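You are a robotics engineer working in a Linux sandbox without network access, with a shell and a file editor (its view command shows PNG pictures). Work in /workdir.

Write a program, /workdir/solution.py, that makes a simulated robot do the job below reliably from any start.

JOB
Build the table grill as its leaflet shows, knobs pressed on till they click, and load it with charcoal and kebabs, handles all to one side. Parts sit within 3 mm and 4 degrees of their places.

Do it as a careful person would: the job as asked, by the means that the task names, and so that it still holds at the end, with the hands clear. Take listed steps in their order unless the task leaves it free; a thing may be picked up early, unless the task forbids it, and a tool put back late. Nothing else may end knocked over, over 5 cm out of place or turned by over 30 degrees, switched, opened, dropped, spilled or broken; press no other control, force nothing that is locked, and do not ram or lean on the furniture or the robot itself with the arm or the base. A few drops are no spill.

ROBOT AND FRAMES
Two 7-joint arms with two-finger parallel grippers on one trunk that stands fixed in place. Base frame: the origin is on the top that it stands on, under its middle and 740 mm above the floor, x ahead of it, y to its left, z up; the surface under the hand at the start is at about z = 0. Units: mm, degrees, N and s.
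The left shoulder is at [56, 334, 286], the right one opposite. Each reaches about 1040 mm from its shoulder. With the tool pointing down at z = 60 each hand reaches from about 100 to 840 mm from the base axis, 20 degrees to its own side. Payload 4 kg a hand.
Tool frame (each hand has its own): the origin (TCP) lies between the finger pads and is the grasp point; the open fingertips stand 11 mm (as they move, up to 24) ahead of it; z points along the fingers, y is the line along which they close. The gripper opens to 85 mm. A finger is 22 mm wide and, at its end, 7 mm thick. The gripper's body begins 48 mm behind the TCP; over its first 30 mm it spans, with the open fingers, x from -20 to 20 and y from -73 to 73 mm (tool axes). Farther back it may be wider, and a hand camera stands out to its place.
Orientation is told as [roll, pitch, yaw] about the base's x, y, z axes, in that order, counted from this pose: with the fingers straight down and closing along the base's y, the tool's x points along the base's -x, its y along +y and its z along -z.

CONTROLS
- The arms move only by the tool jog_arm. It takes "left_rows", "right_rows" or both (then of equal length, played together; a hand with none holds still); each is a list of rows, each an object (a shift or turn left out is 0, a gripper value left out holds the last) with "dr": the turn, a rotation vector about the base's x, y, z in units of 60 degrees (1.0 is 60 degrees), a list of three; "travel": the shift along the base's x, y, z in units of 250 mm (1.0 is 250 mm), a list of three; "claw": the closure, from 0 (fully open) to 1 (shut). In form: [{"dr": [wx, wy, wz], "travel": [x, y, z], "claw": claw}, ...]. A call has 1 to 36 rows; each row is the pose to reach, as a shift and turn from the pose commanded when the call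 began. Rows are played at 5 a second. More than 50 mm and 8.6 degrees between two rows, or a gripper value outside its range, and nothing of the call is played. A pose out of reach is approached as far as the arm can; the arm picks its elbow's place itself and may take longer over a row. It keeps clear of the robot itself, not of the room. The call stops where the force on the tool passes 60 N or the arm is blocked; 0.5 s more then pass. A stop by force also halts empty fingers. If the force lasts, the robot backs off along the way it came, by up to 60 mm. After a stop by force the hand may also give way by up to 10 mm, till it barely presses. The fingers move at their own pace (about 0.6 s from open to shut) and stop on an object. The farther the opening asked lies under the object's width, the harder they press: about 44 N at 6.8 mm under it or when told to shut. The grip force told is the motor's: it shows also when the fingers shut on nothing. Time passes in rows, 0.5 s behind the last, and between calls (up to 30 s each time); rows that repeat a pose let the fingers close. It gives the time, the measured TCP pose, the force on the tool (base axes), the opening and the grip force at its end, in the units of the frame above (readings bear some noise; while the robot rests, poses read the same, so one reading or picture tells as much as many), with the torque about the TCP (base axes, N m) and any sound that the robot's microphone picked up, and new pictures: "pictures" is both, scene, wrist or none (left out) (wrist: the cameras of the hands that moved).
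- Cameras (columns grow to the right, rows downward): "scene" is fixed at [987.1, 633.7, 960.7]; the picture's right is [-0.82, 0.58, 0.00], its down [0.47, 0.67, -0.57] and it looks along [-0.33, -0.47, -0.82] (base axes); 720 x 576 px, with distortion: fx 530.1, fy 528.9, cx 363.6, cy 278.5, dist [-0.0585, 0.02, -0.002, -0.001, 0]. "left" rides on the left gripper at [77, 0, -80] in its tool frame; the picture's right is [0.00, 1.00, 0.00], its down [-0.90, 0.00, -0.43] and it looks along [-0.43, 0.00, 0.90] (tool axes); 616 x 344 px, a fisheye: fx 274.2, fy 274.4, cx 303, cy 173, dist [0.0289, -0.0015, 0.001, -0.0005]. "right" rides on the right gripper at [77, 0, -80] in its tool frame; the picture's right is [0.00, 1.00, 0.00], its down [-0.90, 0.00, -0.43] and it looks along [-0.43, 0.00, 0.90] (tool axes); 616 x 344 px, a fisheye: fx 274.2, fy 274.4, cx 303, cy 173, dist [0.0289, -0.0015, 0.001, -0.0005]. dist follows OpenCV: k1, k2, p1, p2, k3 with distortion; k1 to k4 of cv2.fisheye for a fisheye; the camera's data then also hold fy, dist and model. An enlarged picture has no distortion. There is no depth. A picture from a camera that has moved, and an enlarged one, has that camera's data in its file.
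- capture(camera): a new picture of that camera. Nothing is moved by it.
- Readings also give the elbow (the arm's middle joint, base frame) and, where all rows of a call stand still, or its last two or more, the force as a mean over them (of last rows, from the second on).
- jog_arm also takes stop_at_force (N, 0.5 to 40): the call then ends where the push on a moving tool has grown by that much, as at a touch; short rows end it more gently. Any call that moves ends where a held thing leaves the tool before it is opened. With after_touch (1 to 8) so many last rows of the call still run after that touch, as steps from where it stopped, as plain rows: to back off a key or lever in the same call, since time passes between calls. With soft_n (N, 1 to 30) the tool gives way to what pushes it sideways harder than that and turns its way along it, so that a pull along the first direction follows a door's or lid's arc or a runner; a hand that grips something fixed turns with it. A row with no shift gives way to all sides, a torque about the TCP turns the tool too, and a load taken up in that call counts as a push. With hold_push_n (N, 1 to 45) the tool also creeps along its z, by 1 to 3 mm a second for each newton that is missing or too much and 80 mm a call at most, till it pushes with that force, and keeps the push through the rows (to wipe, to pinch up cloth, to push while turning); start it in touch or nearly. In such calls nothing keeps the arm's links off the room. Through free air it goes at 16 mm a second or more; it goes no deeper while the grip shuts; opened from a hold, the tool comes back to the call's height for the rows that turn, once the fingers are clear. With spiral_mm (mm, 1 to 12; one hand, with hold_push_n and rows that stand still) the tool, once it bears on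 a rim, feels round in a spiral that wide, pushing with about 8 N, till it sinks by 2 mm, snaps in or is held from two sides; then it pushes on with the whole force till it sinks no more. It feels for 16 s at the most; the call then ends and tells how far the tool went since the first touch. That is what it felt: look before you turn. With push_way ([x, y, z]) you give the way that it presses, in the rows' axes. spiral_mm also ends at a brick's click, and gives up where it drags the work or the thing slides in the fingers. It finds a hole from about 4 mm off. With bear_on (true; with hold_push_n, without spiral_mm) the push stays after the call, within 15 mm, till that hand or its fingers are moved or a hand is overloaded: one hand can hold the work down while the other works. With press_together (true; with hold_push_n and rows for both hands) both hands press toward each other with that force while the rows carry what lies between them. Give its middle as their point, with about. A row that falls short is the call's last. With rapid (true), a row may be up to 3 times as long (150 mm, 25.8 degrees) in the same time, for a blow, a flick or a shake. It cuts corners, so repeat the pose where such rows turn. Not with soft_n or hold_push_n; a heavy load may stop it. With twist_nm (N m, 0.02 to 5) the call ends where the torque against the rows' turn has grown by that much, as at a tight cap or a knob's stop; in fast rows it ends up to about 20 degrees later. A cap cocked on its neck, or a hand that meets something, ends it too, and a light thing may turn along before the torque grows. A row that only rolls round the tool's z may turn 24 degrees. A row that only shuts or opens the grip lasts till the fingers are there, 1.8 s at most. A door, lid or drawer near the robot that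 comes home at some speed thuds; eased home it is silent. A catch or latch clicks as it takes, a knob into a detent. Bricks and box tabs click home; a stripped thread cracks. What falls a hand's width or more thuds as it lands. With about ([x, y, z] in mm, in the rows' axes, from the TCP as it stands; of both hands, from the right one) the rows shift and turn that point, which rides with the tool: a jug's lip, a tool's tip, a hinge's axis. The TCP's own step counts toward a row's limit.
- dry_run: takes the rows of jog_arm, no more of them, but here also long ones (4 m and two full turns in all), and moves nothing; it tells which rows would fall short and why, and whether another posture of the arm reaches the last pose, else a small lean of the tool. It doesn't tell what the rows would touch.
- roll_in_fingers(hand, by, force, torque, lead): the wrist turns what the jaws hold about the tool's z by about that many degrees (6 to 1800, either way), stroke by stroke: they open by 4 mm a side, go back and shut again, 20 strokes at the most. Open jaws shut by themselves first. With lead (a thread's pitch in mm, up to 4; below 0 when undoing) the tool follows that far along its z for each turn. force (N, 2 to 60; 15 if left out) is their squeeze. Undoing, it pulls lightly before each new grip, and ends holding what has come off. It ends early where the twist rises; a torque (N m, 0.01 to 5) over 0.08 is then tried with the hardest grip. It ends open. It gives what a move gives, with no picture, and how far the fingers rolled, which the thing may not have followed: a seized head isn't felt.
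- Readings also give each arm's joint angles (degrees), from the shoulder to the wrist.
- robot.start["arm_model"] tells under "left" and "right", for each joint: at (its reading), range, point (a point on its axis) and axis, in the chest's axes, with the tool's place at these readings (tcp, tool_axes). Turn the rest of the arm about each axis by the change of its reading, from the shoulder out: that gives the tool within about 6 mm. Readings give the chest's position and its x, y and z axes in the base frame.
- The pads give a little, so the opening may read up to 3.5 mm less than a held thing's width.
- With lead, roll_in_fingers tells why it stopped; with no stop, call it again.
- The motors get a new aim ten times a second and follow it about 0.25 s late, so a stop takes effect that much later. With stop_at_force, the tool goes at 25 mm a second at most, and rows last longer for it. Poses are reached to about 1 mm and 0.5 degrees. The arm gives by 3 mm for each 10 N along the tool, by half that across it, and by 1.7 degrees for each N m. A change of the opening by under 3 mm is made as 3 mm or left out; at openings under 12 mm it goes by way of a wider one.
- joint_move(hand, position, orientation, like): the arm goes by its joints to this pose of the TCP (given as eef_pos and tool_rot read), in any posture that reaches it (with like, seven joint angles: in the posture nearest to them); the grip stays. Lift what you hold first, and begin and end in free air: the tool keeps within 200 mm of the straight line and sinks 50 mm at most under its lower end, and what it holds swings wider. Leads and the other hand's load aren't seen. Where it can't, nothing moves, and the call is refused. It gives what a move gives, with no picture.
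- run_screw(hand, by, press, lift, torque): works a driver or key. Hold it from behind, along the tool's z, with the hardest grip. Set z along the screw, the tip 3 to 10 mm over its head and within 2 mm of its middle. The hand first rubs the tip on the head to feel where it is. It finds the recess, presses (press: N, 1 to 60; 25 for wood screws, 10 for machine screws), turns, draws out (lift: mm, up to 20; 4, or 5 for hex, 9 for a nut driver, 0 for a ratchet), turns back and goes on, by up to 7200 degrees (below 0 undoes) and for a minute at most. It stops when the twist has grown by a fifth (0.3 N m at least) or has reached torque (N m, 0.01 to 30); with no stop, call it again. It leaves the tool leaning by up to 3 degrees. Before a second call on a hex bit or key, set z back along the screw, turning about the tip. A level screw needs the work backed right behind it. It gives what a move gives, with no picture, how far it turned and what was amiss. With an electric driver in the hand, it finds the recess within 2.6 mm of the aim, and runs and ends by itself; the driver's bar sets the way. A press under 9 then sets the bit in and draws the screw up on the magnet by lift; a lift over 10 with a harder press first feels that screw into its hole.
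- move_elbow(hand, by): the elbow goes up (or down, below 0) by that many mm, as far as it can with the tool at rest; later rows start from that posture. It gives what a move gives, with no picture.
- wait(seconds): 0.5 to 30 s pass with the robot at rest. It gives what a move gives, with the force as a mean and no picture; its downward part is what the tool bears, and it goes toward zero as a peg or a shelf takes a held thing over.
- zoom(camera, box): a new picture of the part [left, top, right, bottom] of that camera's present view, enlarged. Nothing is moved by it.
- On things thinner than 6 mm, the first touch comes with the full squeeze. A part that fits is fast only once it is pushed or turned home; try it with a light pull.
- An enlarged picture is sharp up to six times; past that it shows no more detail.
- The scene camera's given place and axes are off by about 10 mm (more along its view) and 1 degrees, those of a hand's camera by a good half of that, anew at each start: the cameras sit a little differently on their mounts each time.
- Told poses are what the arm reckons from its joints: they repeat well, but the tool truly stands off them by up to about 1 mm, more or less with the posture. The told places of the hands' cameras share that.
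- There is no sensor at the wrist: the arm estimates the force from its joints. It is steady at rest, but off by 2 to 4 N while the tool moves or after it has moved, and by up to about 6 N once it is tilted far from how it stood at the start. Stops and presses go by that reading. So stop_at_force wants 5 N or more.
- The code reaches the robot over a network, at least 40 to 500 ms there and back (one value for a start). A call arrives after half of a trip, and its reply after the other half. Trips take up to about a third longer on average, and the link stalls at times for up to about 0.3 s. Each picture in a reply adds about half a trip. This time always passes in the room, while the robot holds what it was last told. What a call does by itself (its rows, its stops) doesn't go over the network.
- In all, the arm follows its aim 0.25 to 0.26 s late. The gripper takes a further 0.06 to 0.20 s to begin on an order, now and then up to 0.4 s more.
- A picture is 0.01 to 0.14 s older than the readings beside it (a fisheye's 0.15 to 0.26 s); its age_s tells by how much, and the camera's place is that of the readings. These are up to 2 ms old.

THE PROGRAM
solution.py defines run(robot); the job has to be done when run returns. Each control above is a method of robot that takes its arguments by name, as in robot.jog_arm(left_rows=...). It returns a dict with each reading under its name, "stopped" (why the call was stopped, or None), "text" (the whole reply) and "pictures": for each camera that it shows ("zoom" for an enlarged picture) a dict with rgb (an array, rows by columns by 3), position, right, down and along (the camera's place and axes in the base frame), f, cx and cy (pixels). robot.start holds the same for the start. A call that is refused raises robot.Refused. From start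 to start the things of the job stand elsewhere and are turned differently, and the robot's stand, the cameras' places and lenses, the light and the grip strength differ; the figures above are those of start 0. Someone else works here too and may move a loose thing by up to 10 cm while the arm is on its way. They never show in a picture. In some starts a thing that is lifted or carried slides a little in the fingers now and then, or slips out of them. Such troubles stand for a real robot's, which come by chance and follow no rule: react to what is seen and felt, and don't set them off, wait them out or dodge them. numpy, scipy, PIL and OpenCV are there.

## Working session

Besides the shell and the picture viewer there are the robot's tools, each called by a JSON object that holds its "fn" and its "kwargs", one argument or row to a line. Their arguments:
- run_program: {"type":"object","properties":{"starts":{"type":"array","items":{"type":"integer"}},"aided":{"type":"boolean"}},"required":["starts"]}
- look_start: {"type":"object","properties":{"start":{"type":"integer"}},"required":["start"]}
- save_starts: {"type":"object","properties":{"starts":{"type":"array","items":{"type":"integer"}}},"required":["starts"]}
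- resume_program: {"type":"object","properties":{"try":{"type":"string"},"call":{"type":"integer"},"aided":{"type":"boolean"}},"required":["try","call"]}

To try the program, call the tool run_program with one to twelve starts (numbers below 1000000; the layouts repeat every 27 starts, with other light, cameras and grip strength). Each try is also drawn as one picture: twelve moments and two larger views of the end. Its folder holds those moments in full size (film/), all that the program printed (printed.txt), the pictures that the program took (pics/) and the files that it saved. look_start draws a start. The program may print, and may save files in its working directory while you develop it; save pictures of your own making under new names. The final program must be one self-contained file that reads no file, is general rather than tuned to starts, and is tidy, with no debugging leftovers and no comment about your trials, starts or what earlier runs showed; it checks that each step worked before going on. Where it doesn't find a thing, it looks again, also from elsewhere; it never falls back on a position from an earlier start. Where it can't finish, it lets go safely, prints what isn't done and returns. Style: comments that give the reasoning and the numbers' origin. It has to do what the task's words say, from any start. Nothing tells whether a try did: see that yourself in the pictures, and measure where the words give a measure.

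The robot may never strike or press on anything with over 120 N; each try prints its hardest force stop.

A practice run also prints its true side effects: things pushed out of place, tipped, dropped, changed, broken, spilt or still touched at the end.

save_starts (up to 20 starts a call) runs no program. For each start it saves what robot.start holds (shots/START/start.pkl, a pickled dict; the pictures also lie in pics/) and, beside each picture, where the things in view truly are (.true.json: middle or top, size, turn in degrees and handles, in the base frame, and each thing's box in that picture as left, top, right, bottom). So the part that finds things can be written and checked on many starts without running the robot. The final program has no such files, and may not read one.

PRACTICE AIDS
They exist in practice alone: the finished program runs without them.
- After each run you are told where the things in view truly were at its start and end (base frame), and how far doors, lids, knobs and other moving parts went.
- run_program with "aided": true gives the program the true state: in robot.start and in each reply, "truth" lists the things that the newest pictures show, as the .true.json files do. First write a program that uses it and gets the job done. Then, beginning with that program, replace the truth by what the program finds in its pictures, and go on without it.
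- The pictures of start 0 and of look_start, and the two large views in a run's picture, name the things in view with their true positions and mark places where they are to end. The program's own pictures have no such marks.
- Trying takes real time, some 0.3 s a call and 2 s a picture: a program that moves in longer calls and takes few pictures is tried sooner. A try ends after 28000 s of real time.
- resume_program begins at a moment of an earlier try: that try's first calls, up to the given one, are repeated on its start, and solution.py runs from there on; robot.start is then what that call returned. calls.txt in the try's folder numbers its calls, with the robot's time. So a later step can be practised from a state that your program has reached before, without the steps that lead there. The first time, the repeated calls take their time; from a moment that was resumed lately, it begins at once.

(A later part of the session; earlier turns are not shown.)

```bash
cd /workdir && cat src/e_calibrate.py src/f_search.py src/g_bench.py
```

```text
# ----------------------------------------------------------------------------
# Calibration. The cameras sit up to about 10 mm and 1 degree off their told
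# places, and the walls have only 1 mm of play in their slots.
# ----------------------------------------------------------------------------
OPEN_PADS = Shape(pads(FULL_GAP), 1.5)


def seen_by(picture, shape, place, screens=Solids(), camera_error=lambda x: np.eye(4)):
    """The sight of a shape whose pose in the room is place(x)."""
    view = inverse(picture.pose)
    return Sight(picture, shape, lambda x: inverse(camera_error(x)) @ view @ place(x),
                 (picture.robot + screens).at(view))


def pad_sight(picture, camera_error):
    view = inverse(MOUNT @ picture.camera.correction)
    return Sight(picture, OPEN_PADS, lambda x: inverse(camera_error(x)) @ view)


def align_with_pads(camera, pictures):
    """Find roughly where a hand's camera sits, by the open pads. They alone stay sharp in
    the mean of pictures from several places. Along its view it may be far off."""
    mean, found = copy.copy(pictures[0]), []
    mean.smooth = np.mean([p.smooth for p in pictures], 0)
    for along in range(-30, 31, 5):
        camera.correction, unknowns = pose(z=along), Unknowns()
        mount = unknowns.add((6, 6, 3), 0)
        fit = Fit([pad_sight(mean, mount)], unknowns.sigma)
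        found.append((fit.support * fit.count, camera.correction @ mount(fit.x)))
    camera.correction = max(found, key=lambda f: f[0])[1]


def calibrate_hand(camera, of_pads, of_frame, frame):
    """Correct a hand camera's mount finely, and return the frame's pose as this hand sees it.

    The open pads tie the camera to the tool; the frame, which must come out the same
    from all sides, fixes its angles."""
    for spread in (1.0, 0.2):
        unknowns = Unknowns()
        mount = unknowns.add(2 * spread, 0.7 * spread)
        move = unknowns.add((7 * spread, 7 * spread, 0.5), (0, 0, 3 * spread))
        sights = [pad_sight(of_pads, mount)]
        for picture in of_frame:
            # The arm's own reckoning is off by a few tenths, differently in each posture.
            slack = unknowns.add(0.3, 0.05)
            sights.append(seen_by(picture, SHAPES["frame"], lambda x, T=frame: T @ move(x),
                                  camera_error=lambda x, s=slack: mount(x) @ s(x)))
        fit = Fit(sights, unknowns.sigma, 3000)
        camera.correction, frame = camera.correction @ mount(fit.x), frame @ move(fit.x)
    return frame, fit


def calibrate_scene(camera, pictures, frame):
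    """Correct the scene camera on the frame, in the whole view and then enlarged."""
    camera.correction = np.eye(4)
    for picture, spread in zip(pictures, (1.0, 0.15)):
        unknowns = Unknowns()
        # Turning about the frame, not the camera, keeps the frame still in the picture.
        error = unknowns.add(25 * spread, 0.8)
        fit = Fit([seen_by(picture, SHAPES["frame"], lambda x: frame @ error(x))], unknowns.sigma, 4000)
        camera.correction = inverse(picture.told) @ frame @ inverse(error(fit.x)) @ inverse(frame) @ picture.pose
    return fit


# ----------------------------------------------------------------------------
# Finding things. Pictures from several sides are laid onto a level plane; what
# lies at that height falls together, and the rest smears out.
# ----------------------------------------------------------------------------
REACHED_AREA = np.array([(170.0, -480.0), (930.0, 640.0)])  # all that the arms reach ahead


def ramp(value, zero, one):
    return np.clip((value - zero) / (one - zero), 0, 1)


def tones(picture, colours):
    """How much colours look like each material. They are taken relative to the table's,
    the commonest bright colour, which cancels exposure and colour cast."""
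    if not hasattr(picture, "white"):
        spots = box(*(np.arange(a, b, 20) for a, b in REACHED_AREA.T), (0,))
        seen = picture.sample(picture.project(spots[in_view(picture, spots)])[None])[0]
        picture.white = np.median(seen[seen.mean(1) >= np.percentile(seen.mean(1), 60)], 0)
    r, g, b = np.moveaxis(colours / picture.white, -1, 0)
    light = (r + g + b) / 3
    red, yellow = (r - g) / (light + 0.1), (g - b) / (light + 0.1)
    neutral = ramp(np.abs(red), 0.14, 0.07) * ramp(yellow, 0.16, 0.08)
    return {"black": ramp(light, 0.72, 0.52) * neutral,
            "coal": ramp(light, 0.55, 0.38) * neutral,
            "steel": np.maximum(ramp(light, 0.9, 0.7), ramp(yellow, -0.02, -0.07)) * ramp(light, 0.3, 0.45) * neutral,
            "green": ramp(red, -0.06, -0.14) * ramp(yellow, 0.0, 0.06),
            "meat": ramp(red, 0.2, 0.33) * ramp(yellow, 0.45, 0.33),
            "brass": ramp(yellow, 0.22, 0.4)}


class Cover:
    """What makes the tone at a point no evidence: a thing before it, or one of that tone behind it."""

    def __init__(self, screens, alike):
        self.screens, self.alike = screens, alike

    def hide(self, points, eye):
        return self.screens.hide(points, eye) | self.alike.hide(points + 150 * unit(points - eye), eye)


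def in_view(picture, points, screens=Solids()):
    local = apply(inverse(picture.pose), points)
    # The fisheye's picture fades to black about 60 degrees off its axis.
    seen = picture.holds(picture.pixels(local), 2) & (unit(local)[:, 2] > np.cos(np.radians(58)))
    for solids in (picture.robot, screens):
        seen[seen] = ~solids.hide(points[seen], picture.pose[:3, 3])
    return seen


def tone_at(points, tone, pictures, cover):
    """The mean of a tone at some points, over the pictures that show them, and how many do."""
    total, views = np.zeros(len(points)), np.zeros(len(points))
    for picture in pictures:
        seen = in_view(picture, points, cover)
        columns, rows = np.rint(picture.project(points[seen])).astype(int).T
        total[seen] += tones(picture, picture.smooth[rows, columns])[tone]
        views += seen
    return total / np.maximum(views, 1), views


class TopView:
    """The mean tones and edge directions of some pictures on the plane at a height."""

    STEP = 2.0

    def __init__(self, pictures, cover, area, height, tone):
        self.corner = area[0]
        xs, ys = (np.arange(a, b, self.STEP) for a, b in area.T)
        grid = np.stack(np.meshgrid(xs, ys, [height], indexing="ij"), -1)[:, :, 0]
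        coarse = grid[1::3, 1::3]
        total, self.views = np.zeros(grid.shape, np.float32), np.zeros(grid.shape[:2], np.float32)
        for picture in pictures:
            seen = in_view(picture, coarse.reshape(-1, 3), cover).reshape(coarse.shape[:2])
            if seen.any():
                seen = cv2.resize(seen.astype(np.float32), self.views.shape[::-1]) > 0.99
                colours = picture.sample(picture.project(grid))
                level = np.log(colours + 40)
                gx, gy = np.gradient(level, axis=(0, 1))
                # Edge directions are doubled, so that both sides of a line add up.
                doubled = np.mean((gx + 1j * gy) ** 2, -1)
                edge = doubled / (np.abs(doubled) + 0.04 ** 2)
                total += seen[..., None] * np.dstack([tones(picture, colours)[tone], edge.real, edge.imag])
                self.views += seen
        total /= np.maximum(self.views, 1)[..., None]
        self.tone, self.edges = total[..., 0].copy(), total[..., 1] + 1j * total[..., 2]

    def best_places(self, look, count):
        """The places, with yaw and score, where a look matches best."""
        best, yaws = np.zeros(self.views.shape, np.float32), np.zeros(self.views.shape)
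        for yaw in look.yaws:
            score = look.score(self, yaw)
            yaws[score > best], best = yaw, np.maximum(best, score)
        peaks = np.argwhere((best == cv2.dilate(best, np.ones((9, 9), np.uint8))) & (best > 0.15))
        peaks = sorted(map(tuple, peaks), key=lambda p: -best[p])[:count]
        return [(*(self.corner + self.STEP * np.array(p)), yaws[p], best[p]) for p in peaks]


class Look:
    """How a part looks from above: a rectangle of one tone at some height, with edges
    along all its sides, and with other tones in a margin round it."""

    def __init__(self, tone, height, length, width, margin=8.0):
        self.tone, self.height, self.margin = tone, height, margin
        self.half = np.array([length, width]) / 2
        # From one yaw to the next, the rectangle's ends move by 5 mm.
        self.yaws = np.linspace(0, 180, int(np.pi * length / 10), endpoint=False)

    def score(self, view, yaw):
        def mean(layer, where):
            return cv2.filter2D(layer, -1, np.float32(where / where.sum()), borderType=cv2.BORDER_CONSTANT)

        reach = int((np.linalg.norm(self.half) + self.margin) / view.STEP) + 3
        steps = np.arange(-reach, reach + 1) * view.STEP
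        z = (steps[:, None] + 1j * steps) * np.exp(-1j * np.radians(yaw))
        past_end, past_side = np.abs(z.real) - self.half[0], np.abs(z.imag) - self.half[1]
        outside = np.maximum(past_end, past_side)
        tone = mean(view.tone, outside < 0)
        if self.margin:
            tone *= 1 - mean(view.tone, (outside > 3) & (outside < 3 + self.margin))
        across = np.float32((view.edges * np.exp(-2j * np.radians(yaw))).real)
        border = np.abs(outside) < 3
        sides = [mean(-across, border & (past_side > past_end) & (s * z.imag > 0)) for s in (-1, 1)]
        if self.half[1] > 5:  # a wall is too thin to show its ends
            sides += [mean(across, border & (past_side <= past_end) & (s * z.real > 0)) for s in (-1, 1)]
        edges = np.prod(np.maximum(sides, 0.02), 0) ** (1 / len(sides))
        return np.sqrt(np.maximum(tone, 0) * edges)


LOOKS = {
    "frame": Look("black", PLATE_TOP, 274, 154),
    "pan": Look("steel", 19, 224, 96, margin=0),
    "grate": Look("black", 24, 224, 96),
    "long wall": Look("green", 94, 235, 4),
    "short wall": Look("green", 96, 116, 4),
    "kebab": Look("meat", 17, 96, 23),
    "briquette": Look("coal", 20, 54, 30),
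    "knob": Look("brass", 14, 22, 22),
}


# ----------------------------------------------------------------------------
# What the robot knows of the table, and how it moves over it.
# ----------------------------------------------------------------------------
ROOM_WALL = Solids.of([box((-200, 1200), (-700, -425), (0, 1200))])  # along the table's right edge
PARKED = {"left": tool_at((390, 440, 350), 90), "right": tool_at((390, -270, 350), -90)}


class Trouble(Exception):
    """Something isn't as expected, and the table has to be looked over again."""


class Part:
    def __init__(self, kind, T):
        self.kind, self.shape, self.pose = kind, SHAPES[kind], T
        self.seat = None  # once it sits on the frame
        self.home, self.grip = None, None  # where and how it was last taken up

    @property
    def middle(self):
        return apply(self.pose, self.shape.middle)

    def corners(self, T=None):
        return apply(self.pose if T is None else T, self.shape.box)

    def samples(self):
        """Some forty points of its edges."""
        return apply(self.pose, self.shape.points[::1 + len(self.shape.points) // 40])

    def overlaps(self, other):
        """Whether the middle of one lies in the other's box."""
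        return any(Solids.of([a.corners()]).distance(b.middle[None])[0] < 8 for a, b in ((self, other), (other, self)))


class Room:
    """The obstacles for one hand."""

    def __init__(self, hand, parts, solids):
        self.hand = hand
        self.solids = sum((p.shape.bulk.at(p.pose) for p in parts), solids)
        self.corners = np.vstack([apply(p.pose, p.shape.bulk_corners) for p in parts] + [np.zeros((1, 3))])

    def clearance(self, T, gap):
        """How far the gripper and its arm stay from things; negative if they would meet the table."""
        body = gripper(round(gap))
        local = np.r_[body.points, CAMERA_HOUSING.points]
        points = apply(T, local)
        if np.any(points[:, 2] < np.where(local[:, 2] < -20, 10, 1.5)):  # only the fingers may come near it
            return -1.0
        axes = np.vstack([np.linspace(a, b, 8) for a, b in self.hand.links(T)[1:]])
        return min(self.solids.distance(points, 25).min(),
                   body.distance(apply(inverse(T), self.corners), 25).min(),
                   self.solids.distance(axes, 80).min() - Hand.LINK_RADIUS)

    def clearance_of(self, shape, T):
        """How far a part at the pose T stays from things."""
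        return min(self.solids.distance(apply(T, shape.points[::3]), 30).min(),
                   shape.bulk.distance(apply(inverse(T), self.corners), 30).min())

    def risk(self, poses, gap):
        """How closely a path shaves things. The arm cuts corners by some 10 mm, and a load sags."""
        risk, load = 0.0, self.hand.load
        for T in poses:
            risk += max(0, 18 - self.clearance(T, gap)) ** 2
            if load:
                T = T @ self.hand.hold
                risk += max(0, 25 - min(self.clearance_of(load.shape, T), load.corners(T)[:, 2].min())) ** 2
        return risk


class Bench:
    def __init__(self, robot):
        self.hands = [Hand(robot, "left"), Hand(robot, "right")]
        self.scene = Camera(robot, "scene")
        self.scene.lens.robot = self.robot_solids()
        self.parts = []
        self.holders = []  # the rack and the tray, which matter only as obstacles
        self.table = Solids()  # the space over what is surely table top

    def robot_solids(self):
        return self.hands[0].solids() + self.hands[1].solids()

    def all(self, kind):
        return [p for p in self.parts if p.kind == kind]

    @property
    def frame(self):
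        return self.all("frame")[0]

    def on_grill(self, part):
        x, y, z = apply(inverse(self.frame.pose), part.middle)
        return abs(x) < PIN_X + 10 and abs(y) < PIN_Y + 10 and z > PLATE_TOP

    def opening(self, grip, part):
        """How wide to open for a part; on the grill there is little room."""
        return grip.parting if self.on_grill(part) else grip.opening

    def move_frame(self, T):
        """What sits on the frame goes with it."""
        change = T @ inverse(self.frame.pose)
        for part in self.parts:
            if part.kind == "frame" or part.seat is not None:
                part.pose = change @ part.pose

    def screens(self, *but):
        return sum((p.shape.at(p.pose) for p in self.parts if p not in but), Solids())

    def cover(self, kind, *but):
        """The frame doesn't count among the things of a tone, as parts of any tone lie on it."""
        unlike = [p for p in self.parts if p.kind in ("frame", "leaflet") or LOOKS[p.kind].tone != LOOKS[kind].tone]
        return Cover(self.screens(*but), self.screens(*but, *unlike).grown(2))

    def other(self, hand):
        return self.hands[hand is self.hands[0]]

    def room(self, hand, *but, berth=55, wall=ROOM_WALL):
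        """The elbows' places are known only roughly, so the other arm gets a wide berth."""
        other = self.other(hand)
        parts = [p for p in self.parts if p not in but and p is not hand.load]
        return Room(hand, parts + self.holders, other.solids(PARKED[other.side]).grown(berth) + wall)

    # --- moving ---
    def route(self, hand, end, gap):
        """Straight up, across no lower than the height that clears everything, and straight down."""
        room, start = self.room(hand, berth=15, wall=Solids()), hand.aim  # no height would clear the room's wall
        best = None
        for height in min(start[2, 3], end[2, 3]) + np.arange(0, 420, 20):
            over_start, over_end = (raised(T, max(height - T[2, 3], 0)) for T in (start, end))
            up, down = hand.drawn_in(over_start), hand.drawn_in(over_end)
            across = [up, *hand.sweep(up, down)]
            if best and max(hand.posture(T)[1] for T in across) > hand.BEND + 3:
                break
            midway = [a @ twist(difference(a, b) / 2) for a, b in zip(across, across[1:])]
            risk = room.risk(across + midway, max(gap, hand.gap))
            if best is None or risk < best[0] - 10:
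                rise = [hand.drawn_in(T) for T in straight(start, over_start)]
                sink = [hand.drawn_in(T) for T in straight(over_end, end)]
                # The arm follows late and so cuts corners, unless their poses are repeated.
                best = risk, rise, [*across, down, *sink[:-1], end]
            if risk < 10:
                break
        return best[1:]

    def go(self, hand, end, gap=None):
        """Take a hand to a pose through free air, after parking the other one."""
        self.park(self.other(hand))
        self.drive(hand, end, gap)

    def park(self, *hands):
        for hand in hands:
            if apart(hand.pose, PARKED[hand.side])[0] > 20:
                self.drive(hand, PARKED[hand.side], None)

    def drive(self, hand, end, gap):
        def travel(poses):
            if not hand.travel(poses, gap):
                if "upper arm" in hand.stopped:
                    hand.raise_elbow()
                raise Trouble(f"the {hand.side} arm was {hand.stopped}")

        rise, onward = self.route(hand, end, hand.gap if gap is None else gap)
        if hand.elbow_fault(hand.angles, rise + onward) > 25:
            travel(rise)
            hand.swing_elbow(onward)
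            rise = []
        travel(rise + onward)

    # --- looking ---
    def picture(self, hand=None, points=None):
        """A picture by a hand's camera or the scene's, enlarged on the points if there are any."""
        if hand:
            picture = hand.camera.take(hand.pose @ MOUNT, points)
            hand.refine(picture)
        else:
            picture = self.scene.take(self.scene.lens.told, points)
        picture.robot = self.robot_solids()
        return picture

    def view(self, hand, target, roll, distance):
        """Point a hand at a target from a distance, leaning it as far as its reach needs."""
        outward = unit((target - hand.shoulder) * LEVEL)
        for lean in range(0, 46, 5):
            T = tool_at(target, hand.bearing(target) + roll, np.cross(outward, UP) * lean) @ pose(z=-distance)
            if hand.span(T) < hand.SPAN - 20 and hand.posture(T)[1] < hand.BEND - 5:
                break
        self.go(hand, hand.drawn_in(T), FULL_GAP)

    def viewpoints(self, hand, parts, distance):
        """Three tool poses, aslant and far apart, from which little hides some parts."""
        points = np.vstack([p.samples() for p in parts])
        room, screens, options = self.room(hand), self.screens(*parts), []
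        leans = [apply(pose(yaw=yaw), (lean, 0, 0)) for lean in (12, 30) for yaw in range(0, 360, 45)]
        for yaw, lean in itertools.product(range(0, 360, 45), leans):
            T = tool_at(points.mean(0), yaw, lean) @ pose(z=-distance)
            if hand.strain(T) < 0.7 and room.clearance(T, FULL_GAP) > 20:
                eye = (T @ MOUNT)[:3, 3]
                options.append((T, unit(eye - points.mean(0)), 1 - screens.hide(points, eye).mean()))
        poses, sides = [], [UP]
        for _ in range(min(3, len(options))):
            T, side, _ = max(options, key=lambda o: o[2] ** 2 * np.linalg.norm(o[1] - sides, axis=1).min())
            poses.append(T)
            sides.append(side)
        return sorted(poses, key=lambda T: hand.posture(T)[2], reverse=hand.roll > 180)

    def look_closely(self, parts, *also):
        """Enlarged pictures of some parts from three sides, and the wide ones from there."""
        window = np.vstack([p.corners() for p in (*parts, *also)])
        hand = min(self.hands, key=lambda h: np.linalg.norm(h.shoulder - window.mean(0)))
        close, wide = [], []
        for T in self.viewpoints(hand, parts, 120 + np.ptp(window, 0).max() / 2):
            self.go(hand, T, FULL_GAP)
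            close.append(self.picture(hand, bounding_box(np.r_[window - 15, window + 15])))
            wide.append(self.picture(hand))
        return close, wide
```

```bash
cd /workdir && cat src/h_survey.py src/i_plan.py
```

```text
# ----------------------------------------------------------------------------
# Looking the table over.
# ----------------------------------------------------------------------------
# The big and tall parts come first, as they hide the others.
COUNTS = {"long wall": 2, "short wall": 2, "grate": 1, "pan": 1, "kebab": 4, "briquette": 5, "knob": 4}
LIES_AT = {"long wall": 10.0, "short wall": 10.0, "kebab": 4.0}  # on the rack's board and the tray
# A part that fell may lie higher: on a low thing, or if it is small, in or on the grill.
LIFTS = {"kebab": (0, 20, 50, 95), "briquette": (0, 20, 45, 70), "knob": (0, 20, 45, 109)}
# How far such a part may be tilted and turned about its own axes, where it shows.
ASKEW = {"kebab": (0, 6, 4), "briquette": (12, 10, 8), "knob": (14, 14, 0)}
# Each hand looks down on its half of the table from four spots, turning its camera as it goes.
VIEW_SPOTS = {"left": [(470, 400), (720, 400), (720, 150), (470, 150)],
              "right": [(470, -260), (720, -260), (720, -50), (470, -50)]}


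def fit_part(part, pictures, screens, shift, angle, own_axes=False):
    """Move a part to where it fits the pictures. It may be off by a shift and by an angle
    about its middle, both in the room's axes or in its own."""
    pivot = part.pose @ pose(*part.shape.middle) if own_axes else pose(*part.middle)
    unknowns, within = Unknowns(), inverse(pivot) @ part.pose
    move = unknowns.add(shift, angle)
    fit = Fit([seen_by(p, part.shape, lambda x: pivot @ move(x) @ within, screens) for p in pictures], unknowns.sigma)
    part.pose = pivot @ move(fit.x) @ within
    return fit


def fit_lying(part, pictures, screens, shift):
    """The same for a part that can only have slid and turned on what it lies on."""
    height, spins = part.pose[2, 3], part.kind == "knob" and tilt_of(part.pose) < 20  # no turn of that shows
    angle = 0 if spins else np.degrees(shift / LOOKS[part.kind].half[0])
    fit = fit_part(part, best_pictures(pictures, part, screens), screens, (shift, shift, 0.7), (0, 0, angle))
    part.pose[2, 3] = height  # it was free only to take up the camera's error
    return fit


def best_pictures(pictures, part, screens):
    """The four pictures that show most of a part, and largest."""
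    def worth(picture):
        distance = np.linalg.norm(picture.pose[:3, 3] - part.middle)
        return in_view(picture, part.samples(), screens).mean() ** 2 * picture.focal[0] / distance

    return sorted(pictures, key=worth)[-4:]


def ways_to_lie(part):
    """The poses that look alike from afar. A knob may stand on either end or lie on its side."""
    if part.kind == "knob":
        spins = [turn(), turn(y=180)] + [pose(yaw=yaw) @ turn(y=90) for yaw in range(0, 360, 30)]
        return [pose(*part.middle) @ spin @ pose(*-part.shape.middle) for spin in spins]
    return [part.pose]


class Survey:
    def __init__(self, bench):
        self.bench, self.rounds, self.done = bench, 0, False

    def look_round(self):
        """Pictures of the whole table; each round takes them from other sides."""
        bench, pictures = self.bench, []
        self.rounds += 1
        for hand, sense in zip(bench.hands, (1, -1)):
            for k, spot in enumerate(VIEW_SPOTS[hand.side], self.rounds - 1):
                aside = 30 * np.sin(np.array([2.4, 1.3]) * (self.rounds - 1))
                bench.view(hand, np.array([*spot + aside, 20.0]), 180 + sense * (-110, -40, 40, 110)[k % 4], 260)
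                pictures.append(bench.picture(hand))
        return pictures

    def scene_picture(self):
        self.bench.park(*self.bench.hands)
        return self.bench.picture(None, box(*REACHED_AREA.T, (0, 260)))

    def suggest(self, kind, count, pictures, others, lift=0):
        """Rated places for parts of a kind, as they usually lie, that don't overlap the others."""
        look, screens = LOOKS[kind], self.bench.screens()
        view = TopView(pictures, self.bench.cover(kind), REACHED_AREA, look.height + lift, look.tone)
        for x, y, yaw, score in view.best_places(look, 3 * count + 5):
            for way in (0, 180) if kind == "kebab" else (0,):
                part = Part(kind, pose(x, y, LIES_AT.get(kind, 0) + lift, yaw + way))
                if score > 0.25 and not any(map(part.overlaps, others)):
                    yield np.sqrt(score) * fit_lying(part, pictures, screens, 3).support, part

    def find(self, kind, count, pictures, least=0.45):
        """Add up to count parts of a kind that lie free and as usual."""
        bench = self.bench
        for rating, part in sorted(self.suggest(kind, count, pictures, bench.parts), key=lambda r: -r[0]):
            if rating > least and len(bench.all(kind)) < count and not any(map(part.overlaps, bench.parts)):
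                bench.parts.append(part)

    def find_leaflet(self, overviews, pictures):
        """The leaflet faces away from the robot, somewhere on the table's near half. The scene
        camera proposes its place; its printed lines can mislead one camera, but not all."""
        screens, rated = self.bench.screens(), []
        for x, y in itertools.product((310, 390), range(-200, 401, 60)):
            leaflet = Part("leaflet", pose(x, y))
            fit_part(leaflet, overviews, screens, (35, 30, 0), (0, 0, 8))
            if all(apart(leaflet.pose, other.pose)[0] > 10 for _, other in rated):
                rated.append((fit_part(leaflet, overviews + pictures, screens, (8, 8, 0), (0, 0, 1.5)), leaflet))
        fit, leaflet = max(rated, key=lambda r: r[0].support * r[0].count)
        if fit.support < 0.4:
            raise Trouble("the leaflet isn't to be seen")
        self.bench.parts.append(leaflet)

    def calibrate(self):
        """Calibrate all cameras on the frame. Returns the wide pictures taken on the way."""
        bench, frame, wide, places = self.bench, self.bench.frame, [], {}
        for hand in bench.hands[::-1]:
            close = []
            for roll in (55, 140, 220, 305)[::1 if hand.roll < 180 else -1]:
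                bench.view(hand, apply(frame.pose, (0, 0, 40)), roll, 240)
                close.append(bench.picture(hand, frame.corners()))
                wide.append(bench.picture(hand))
            of_pads = bench.picture(hand, apply(hand.pose, OPEN_PADS.corners))
            frame.pose, fit = calibrate_hand(hand.camera, of_pads, close, frame.pose)
            if min(s.hits.mean() for s in fit.sights) < 0.65:
                raise Trouble(f"the {hand.side} camera doesn't see the frame alike from all sides")
            places[hand] = frame.pose[:3, 3]
        # Each arm is a mm or two off. They are made to agree on the frame, with the table at z = 0.
        frame.pose = pose(*np.mean([*places.values()], 0) * LEVEL, yaw_of(frame.pose))
        for hand, place in places.items():
            hand.correct_by(frame.pose[:3, 3] - place)
        bench.park(*bench.hands)
        fit = calibrate_scene(bench.scene, [bench.picture(), bench.picture(None, frame.corners())], frame.pose)
        if fit.support < 0.5:
            raise Trouble("the scene camera doesn't see the frame where the hands do")
        return wide

    def first_look(self):
        bench = self.bench
        bench.parts = []
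        for hand in bench.hands:
            hand.unwind_shoulder()
        pictures = self.look_round()
        for hand in bench.hands:
            align_with_pads(hand.camera, [p for p in pictures if p.camera is hand.camera])
        self.find("frame", 1, pictures, least=0.3)  # the cameras' angles aren't calibrated yet
        if not bench.parts:
            raise Trouble("the frame isn't to be seen")
        pictures += self.calibrate() + [self.scene_picture()]
        self.find_leaflet([bench.scene.lens, bench.picture()], pictures)
        for kind, count in COUNTS.items():
            self.find(kind, count, pictures)
            self.search(kind, pictures)
        # The rack and the tray lie centred under their parts.
        for holder, parts in (("rack", bench.all("long wall") + bench.all("short wall")), ("tray", bench.all("kebab"))):
            if parts:
                middle = np.mean([p.middle for p in parts], 0) * LEVEL
                bench.holders.append(Part(holder, pose(*middle, yaw_of(parts[0].pose))))
        feet = np.vstack([p.corners() for p in bench.parts + bench.holders if p.kind != "leaflet"]) * LEVEL
        bench.table = Solids.of([np.r_[feet - 500 * UP, feet + 500 * UP]])
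        self.done = True

    # --- after a trouble ---
    def find_frame_again(self, pictures):
        """Look for the frame where it was, and then ever farther from there."""
        bench, before = self.bench, self.bench.frame.pose
        for shift in sorted(itertools.product((0, -45, 45, -90, 90), repeat=2), key=np.linalg.norm):
            bench.move_frame(shifted(before, (*shift, 0)))
            for spread in (1.0, 0.2):
                fit = self.fit_frame(best_pictures(pictures, bench.frame, Solids()), 18 * spread, 9 * spread)
            if fit.support > 0.6:
                # Wide pictures are good to 4 mm only, so they can't better what was known.
                if np.abs(bench.frame.corners() - bench.frame.corners(before)).max() < 4:
                    bench.move_frame(before)
                else:
                    self.fit_frame(bench.look_closely([bench.frame])[0], 3, 1)
                return
        bench.move_frame(before)
        raise Trouble("the frame isn't to be seen")

    def fit_frame(self, pictures, shift, angle):
        bench = self.bench
        frame = copy.copy(bench.frame)
        seated = Solids.of(p.corners() for p in bench.parts if p.seat is not None)
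        fit = fit_part(frame, pictures, seated, (shift, shift, 0), (0, 0, angle))
        bench.move_frame(frame.pose)
        return fit

    def is_there(self, part, pictures):
        screens, trial = self.bench.screens(part), copy.copy(part)
        if part.kind == "leaflet":
            return fit_part(trial, pictures, screens, (4, 4, 0), (0, 0, 1)).support > 0.4
        fit = fit_lying(trial, pictures, screens, 2)
        return fit.support > 0.55 and fit.support_across() > 0.35 and self.has_its_tone(part, pictures)

    def has_its_tone(self, part, pictures):
        inner = (part.samples() + part.middle) / 2
        tone, views = tone_at(inner, LOOKS[part.kind].tone, pictures, self.bench.cover(part.kind, part))
        return tone @ views > 0.3 * views.sum()

    def inspect(self, part):
        """Find how a part lies, whichever way that is. False if it isn't there."""
        screens, results = self.bench.screens(), []
        close, wide = self.bench.look_closely([part])
        for T in ways_to_lie(part):
            trial, angle = Part(part.kind, T), np.array(ASKEW.get(part.kind, (8, 5, 3)))
            for pictures, shift, spread in ((wide, 6, 1.0), (close, 2.5, 0.5), (close, 1, 0.2)):
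                fit = fit_part(trial, pictures, screens, shift, angle * spread, own_axes=True)
            results.append((fit, trial.pose))
        fit, part.pose = max(results, key=lambda r: r[0].merit())
        return fit.support > 0.65 and self.has_its_tone(part, wide)

    def search(self, kind, pictures, seats=()):
        """Look for the missing parts of a kind, also in free seats, and inspect the likeliest places."""
        bench, screens, doubts = self.bench, self.bench.screens(), 0
        missing = COUNTS[kind] - len(bench.all(kind))
        if not missing:
            return
        rated = [r for lift in LIFTS.get(kind, (0, 15))
                 for r in self.suggest(kind, missing, pictures, bench.all(kind), lift)]
        for part in (Part(kind, bench.frame.pose @ seat) for seat in seats):
            rated.append((0.8 * fit_lying(part, pictures, screens, 2).support, part))
        for rating, part in sorted(rated, key=lambda r: -r[0]):
            if rating < 0.2 or doubts == 3 or len(bench.all(kind)) == COUNTS[kind]:
                break
            if self.has_room(part) and self.has_its_tone(part, pictures):
                if self.inspect(part) and self.has_room(part):
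                    bench.parts.append(part)
                else:
                    doubts += 1

    def has_room(self, part):
        """Whether a part's middle is no known part's middle, and lies outside all that is known.
        A knob's may lie in a pin."""
        pins = self.bench.all("frame") if part.kind == "knob" else []
        return (self.bench.screens(*pins).distance(part.middle[None])[0] > 0
                and all(np.linalg.norm(p.middle - part.middle) > 15 for p in self.bench.all(part.kind)))

    def look_again(self, suspect, kind, seats):
        """Forget the suspect part and all that isn't where it was, and search for what is
        missing. A part of the kind may be in one of the seats."""
        bench = self.bench
        pictures = self.look_round() + [self.scene_picture()]
        bench.parts = [p for p in bench.parts if p is not suspect or p.seat is not None]
        self.find_frame_again(pictures)
        bench.parts = [p for p in bench.parts if p is bench.frame or p.seat is not None or self.is_there(p, pictures)]
        if not bench.all("leaflet"):
            self.find_leaflet([bench.picture()], pictures)
        for other in COUNTS:
            self.search(other, pictures, seats if other == kind else ())


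# ----------------------------------------------------------------------------
# Planning: which hand takes which part, by which grip, to which seat.
# ----------------------------------------------------------------------------
# The leaflet's steps in their order, with each part's seat in the frame's axes.
# The grate stands in the pan, the briquettes lie across the grate, and a
# skewer lies in a notch of each long wall.
SEATS = {
    "pan": [pose(z=PLATE_TOP)],
    "grate": [pose(z=32)],
    "long wall": [pose(0, s * PIN_Y, PLATE_TOP) for s in (-1, 1)],
    "short wall": [pose(s * PIN_X, 0, PLATE_TOP, 90) for s in (-1, 1)],
    "knob": [pose(a * PIN_X, b * PIN_Y, POST_TOP) for a in (-1, 1) for b in (-1, 1)],
    "briquette": [pose(u, 0, 42.5, 90) for u in (-84, -42, 0, 42, 84)],
    "kebab": [pose(u, 0, PLATE_TOP + WALL_HEIGHT - NOTCH_DEPTH - 10, 90) for u in NOTCHES],
}
HOVER = 60.0  # above a grip: the fingers are clear of the part, and the camera sees it


def turns(kind):
    """The turns about its z axis after which a part is the same."""
    return [pose(yaw=a) for a in range(0, 360, {"knob": 30, "kebab": 360}.get(kind, 180))]


def clear_of_grill(kind, seat):
    """How far above its seat a part is clear of the pins, or of the knobs on them."""
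    return PIN_TOP + (20 if kind in ("briquette", "kebab") else 12) - seat[2, 3]


class Grip:
    """The tool's pose in a part's frame. With the part resting on the table, the pads close on
    the spot (x, y), between the heights low and top, leaning about their closing line so that
    they still lie flat. Doubt is the cost of a hold that is less sure."""

    def __init__(self, spot, yaw, lean, low, top, width, opening, parting, shut=0.0, doubt=0.0, rest=pose()):
        self.width, self.opening, self.parting, self.shut, self.doubt = width, opening, parting, shut, doubt
        axes, a = pose(yaw=yaw) @ DOWN @ turn(y=lean), np.radians(abs(lean))
        # The pads' corners are rounded by 4.9 mm; the lower one comes to the height low.
        height = low + (tips_ahead(width) - 4.9) * np.cos(a) + (PAD_HALF - 4.9) * np.sin(a) + 4.9
        middle = (low + top) / 2
        self.tool = inverse(rest) @ shifted(axes, np.array([*spot, middle]) - (height - middle) / np.cos(a) * axes[:3, 2])

    def suits(self, shape):
        """Whether the open gripper and its camera stay off the part itself."""
        points = apply(self.tool, np.r_[gripper(self.opening).points, CAMERA_HOUSING.points])
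        return shape.distance(points, 10).min() > 1


def grips(spot, yaws, *sizes, most_lean=36, **more):
    return [Grip(spot, yaw, lean, *sizes, **more) for yaw in yaws for lean in range(-most_lean, most_lean + 1, 6)]


def rim_grips(half_width, *sizes):
    """A tray is held by the middle of its long rim, or off the middle if that is crowded."""
    return [grip for x in (0, -60, 60) for grip in grips((x, half_width), (0, 180), *sizes, doubt=abs(x) / 20)]


# Low, top, the part's width, the opening to take it and the opening to let it go.
GRIPS = {
    "pan": rim_grips(47.2, 7.5, 20, 1.6, 22, 14),  # any lower, a finger lands on a rail
    "grate": rim_grips(46.5, 12, 26, 3, 22, 15),
    "long wall": grips((0, 0), (0,), 68, 90, 3, 22, 15),
    "short wall": grips((0, 0), (0,), 68, 90, 3, 22, 15),
    # A knob on its side is stood up by leaning one way to take it and the other way to seat it.
    "knob": grips((0, 0), (0,), 3, 18, 25, 42, 37, most_lean=54),
    "briquette": grips((0, 0), (90,), 13, 28, 54, 72, 59),  # the walls leave room for 59 only
    # From about 30 N on a kebab is squashed, even by its handle, and under 9 N it droops.
    # The jaws press it with 3.5 N for each mm that the opening lies under its width.
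    "kebab": [grip for x in (100, 110) for grip in grips((x, 0), (0, 180), 3, 18, 14, 32, 22, 8.5, doubt=x / 10 - 10)],
}
# These grips can't seat a part, but can bring it to a better place or turn it on its side.
SPARE_GRIPS = {
    "briquette": [grip for x in (0, -13, 13)
                  for grip in grips((x, 0), (0,), 4, 24, 33, 50, 45, doubt=1 + abs(x) / 10)],
    "knob": (grips((0, 0), (0,), 3, 18, 25, 42, 37, most_lean=54, rest=KNOB_ON_TOP)
             + grips((0, 0), (0,), 4, 21, 25, 42, 37, most_lean=24, rest=KNOB_ON_SIDE)
             + grips((0, 0), (90,), 4, 21, 18, 34, 30, most_lean=12, rest=KNOB_ON_SIDE)),
}


class Option:
    """One end of a move: a part or a seat, the symmetric turn it is taken in, and its cost."""

    def __init__(self, cost, item, turned):
        self.cost, self.item, self.turned = cost, item, turned


class Move:
    def __init__(self, hand, grip, pick, place):
        self.hand, self.grip, self.pick, self.place = hand, grip, pick, place
        idle = apart(hand.pose, PARKED[hand.side])[0] < 20
        self.cost = grip.doubt + pick.cost + place.cost + 0.4 * idle


def cheapest(options):
    return min((o for o in options if o and o.cost < np.inf), key=lambda o: o.cost, default=None)


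class Planner:
    """Options are tabled by way of holding, that is by (hand, grip). Tool poses near
    those at which something has just failed cost more."""

    def __init__(self, bench, kind, failed=()):
        self.bench, self.kind, self.failed = bench, kind, failed
        self.ways, self.spare_ways = ([(hand, grip) for grip in table.get(kind, []) if grip.suits(SHAPES[kind])
                                       for hand in bench.hands] for table in (GRIPS, SPARE_GRIPS))

    def cost(self, room, T, gap, rise):
        """How hard a tool pose is, with a straight rise from it; infinite if it can't be had."""
        if T[2, 2] > -0.5 or (strain := max(room.hand.strain(T), room.hand.strain(backed(T, rise)))) > 1:
            return np.inf
        clearance = np.inf
        for z in (0, 15, 35, 60, 130):
            if (clearance := min(clearance, room.clearance(backed(T, z), gap))) < 0.5:
                return np.inf
        # The hand's camera should see what is between the fingertips.
        blind = room.solids.hide(apply(T, [(0, 0, 10)]), (T @ MOUNT)[:3, 3])[0]
        tried = sum(np.exp(-np.sum((apart(T, other) / np.array([100, 30])) ** 2)) for other in self.failed)
        return 2 * strain ** 2 + 4 / (clearance + 1) + (tilt_of(T) / 42) ** 2 + 1.5 * blind + tried

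    def picks(self, ways, parts, *gone):
        """For each way of holding that allows one, the cheapest pick of one of the parts."""
        rooms = {(hand, part): self.bench.room(hand, part, *gone) for hand in self.bench.hands for part in parts}
        return {(hand, grip): option for hand, grip in ways if (option := cheapest(
            Option(self.cost(rooms[hand, part], part.pose @ turned @ grip.tool, self.bench.opening(grip, part), HOVER),
                   part, turned) for part in parts for turned in turns(self.kind)))}

    def places(self, ways, base, seat, rise, *gone):
        """The same for putting a part in a seat that is given in the axes of a base."""
        rooms = {hand: self.bench.room(hand, *gone) for hand in self.bench.hands}
        return {(hand, grip): option for hand, grip in ways if (option := cheapest(
            Option(self.cost(rooms[hand], base @ seat @ turned @ grip.tool, grip.parting, rise), seat, turned)
            for turned in turns(self.kind)))}

    def on_frame(self, ways, seat, parts):
        return self.places(ways, self.bench.frame.pose, seat, clear_of_grill(self.kind, seat), *parts)

    @staticmethod
    def join(picks, places):
        return cheapest(Move(*way, picks[way], places[way]) for way in picks if way in places)

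    def direct(self, parts, seats):
        """For each seat the cheapest move of one of the parts there, or None."""
        picks = self.picks(self.ways, parts)
        return [self.join(picks, self.on_frame(picks, seat, parts)) for seat in seats]

    def free_places(self, *gone):
        """Poses, in a random order, in which a part would rest on bare table with room round it."""
        shape, room = SHAPES[self.kind], self.bench.room(self.bench.hands[0], *gone)
        rests = [pose(), KNOB_ON_SIDE] if self.kind == "knob" else [] if "wall" in self.kind else [pose()]
        draws = np.random.default_rng(len(self.failed)).uniform((*REACHED_AREA[0], 0), (*REACHED_AREA[1], 360), (3000, 3))
        for (x, y, yaw), rest in zip(draws, itertools.cycle(rests)):
            T = pose(x, y, 0, yaw) @ rest
            if self.bench.table.distance(apply(T, shape.box)).max() < 0 and room.clearance_of(shape, T) > 10:
                yield T

    def by_way_of_table(self, parts, seat):
        """A move to a free place on the table, from which a part can go on to a seat."""
        picks, onward = self.picks(self.ways + self.spare_ways, parts), self.on_frame(self.ways, seat, parts)
        gone = parts if len(parts) == 1 else []

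        def moves():
            for T in itertools.islice(self.free_places(*gone), 200):
                first = self.join(picks, self.places(picks, pose(), T, HOVER, *gone))
                second = first and self.join(self.picks(onward, [Part(self.kind, T)], *gone), onward)
                if second:
                    first.cost += second.cost
                    yield first

        return cheapest(itertools.islice(moves(), 15)) if picks and onward else None
```

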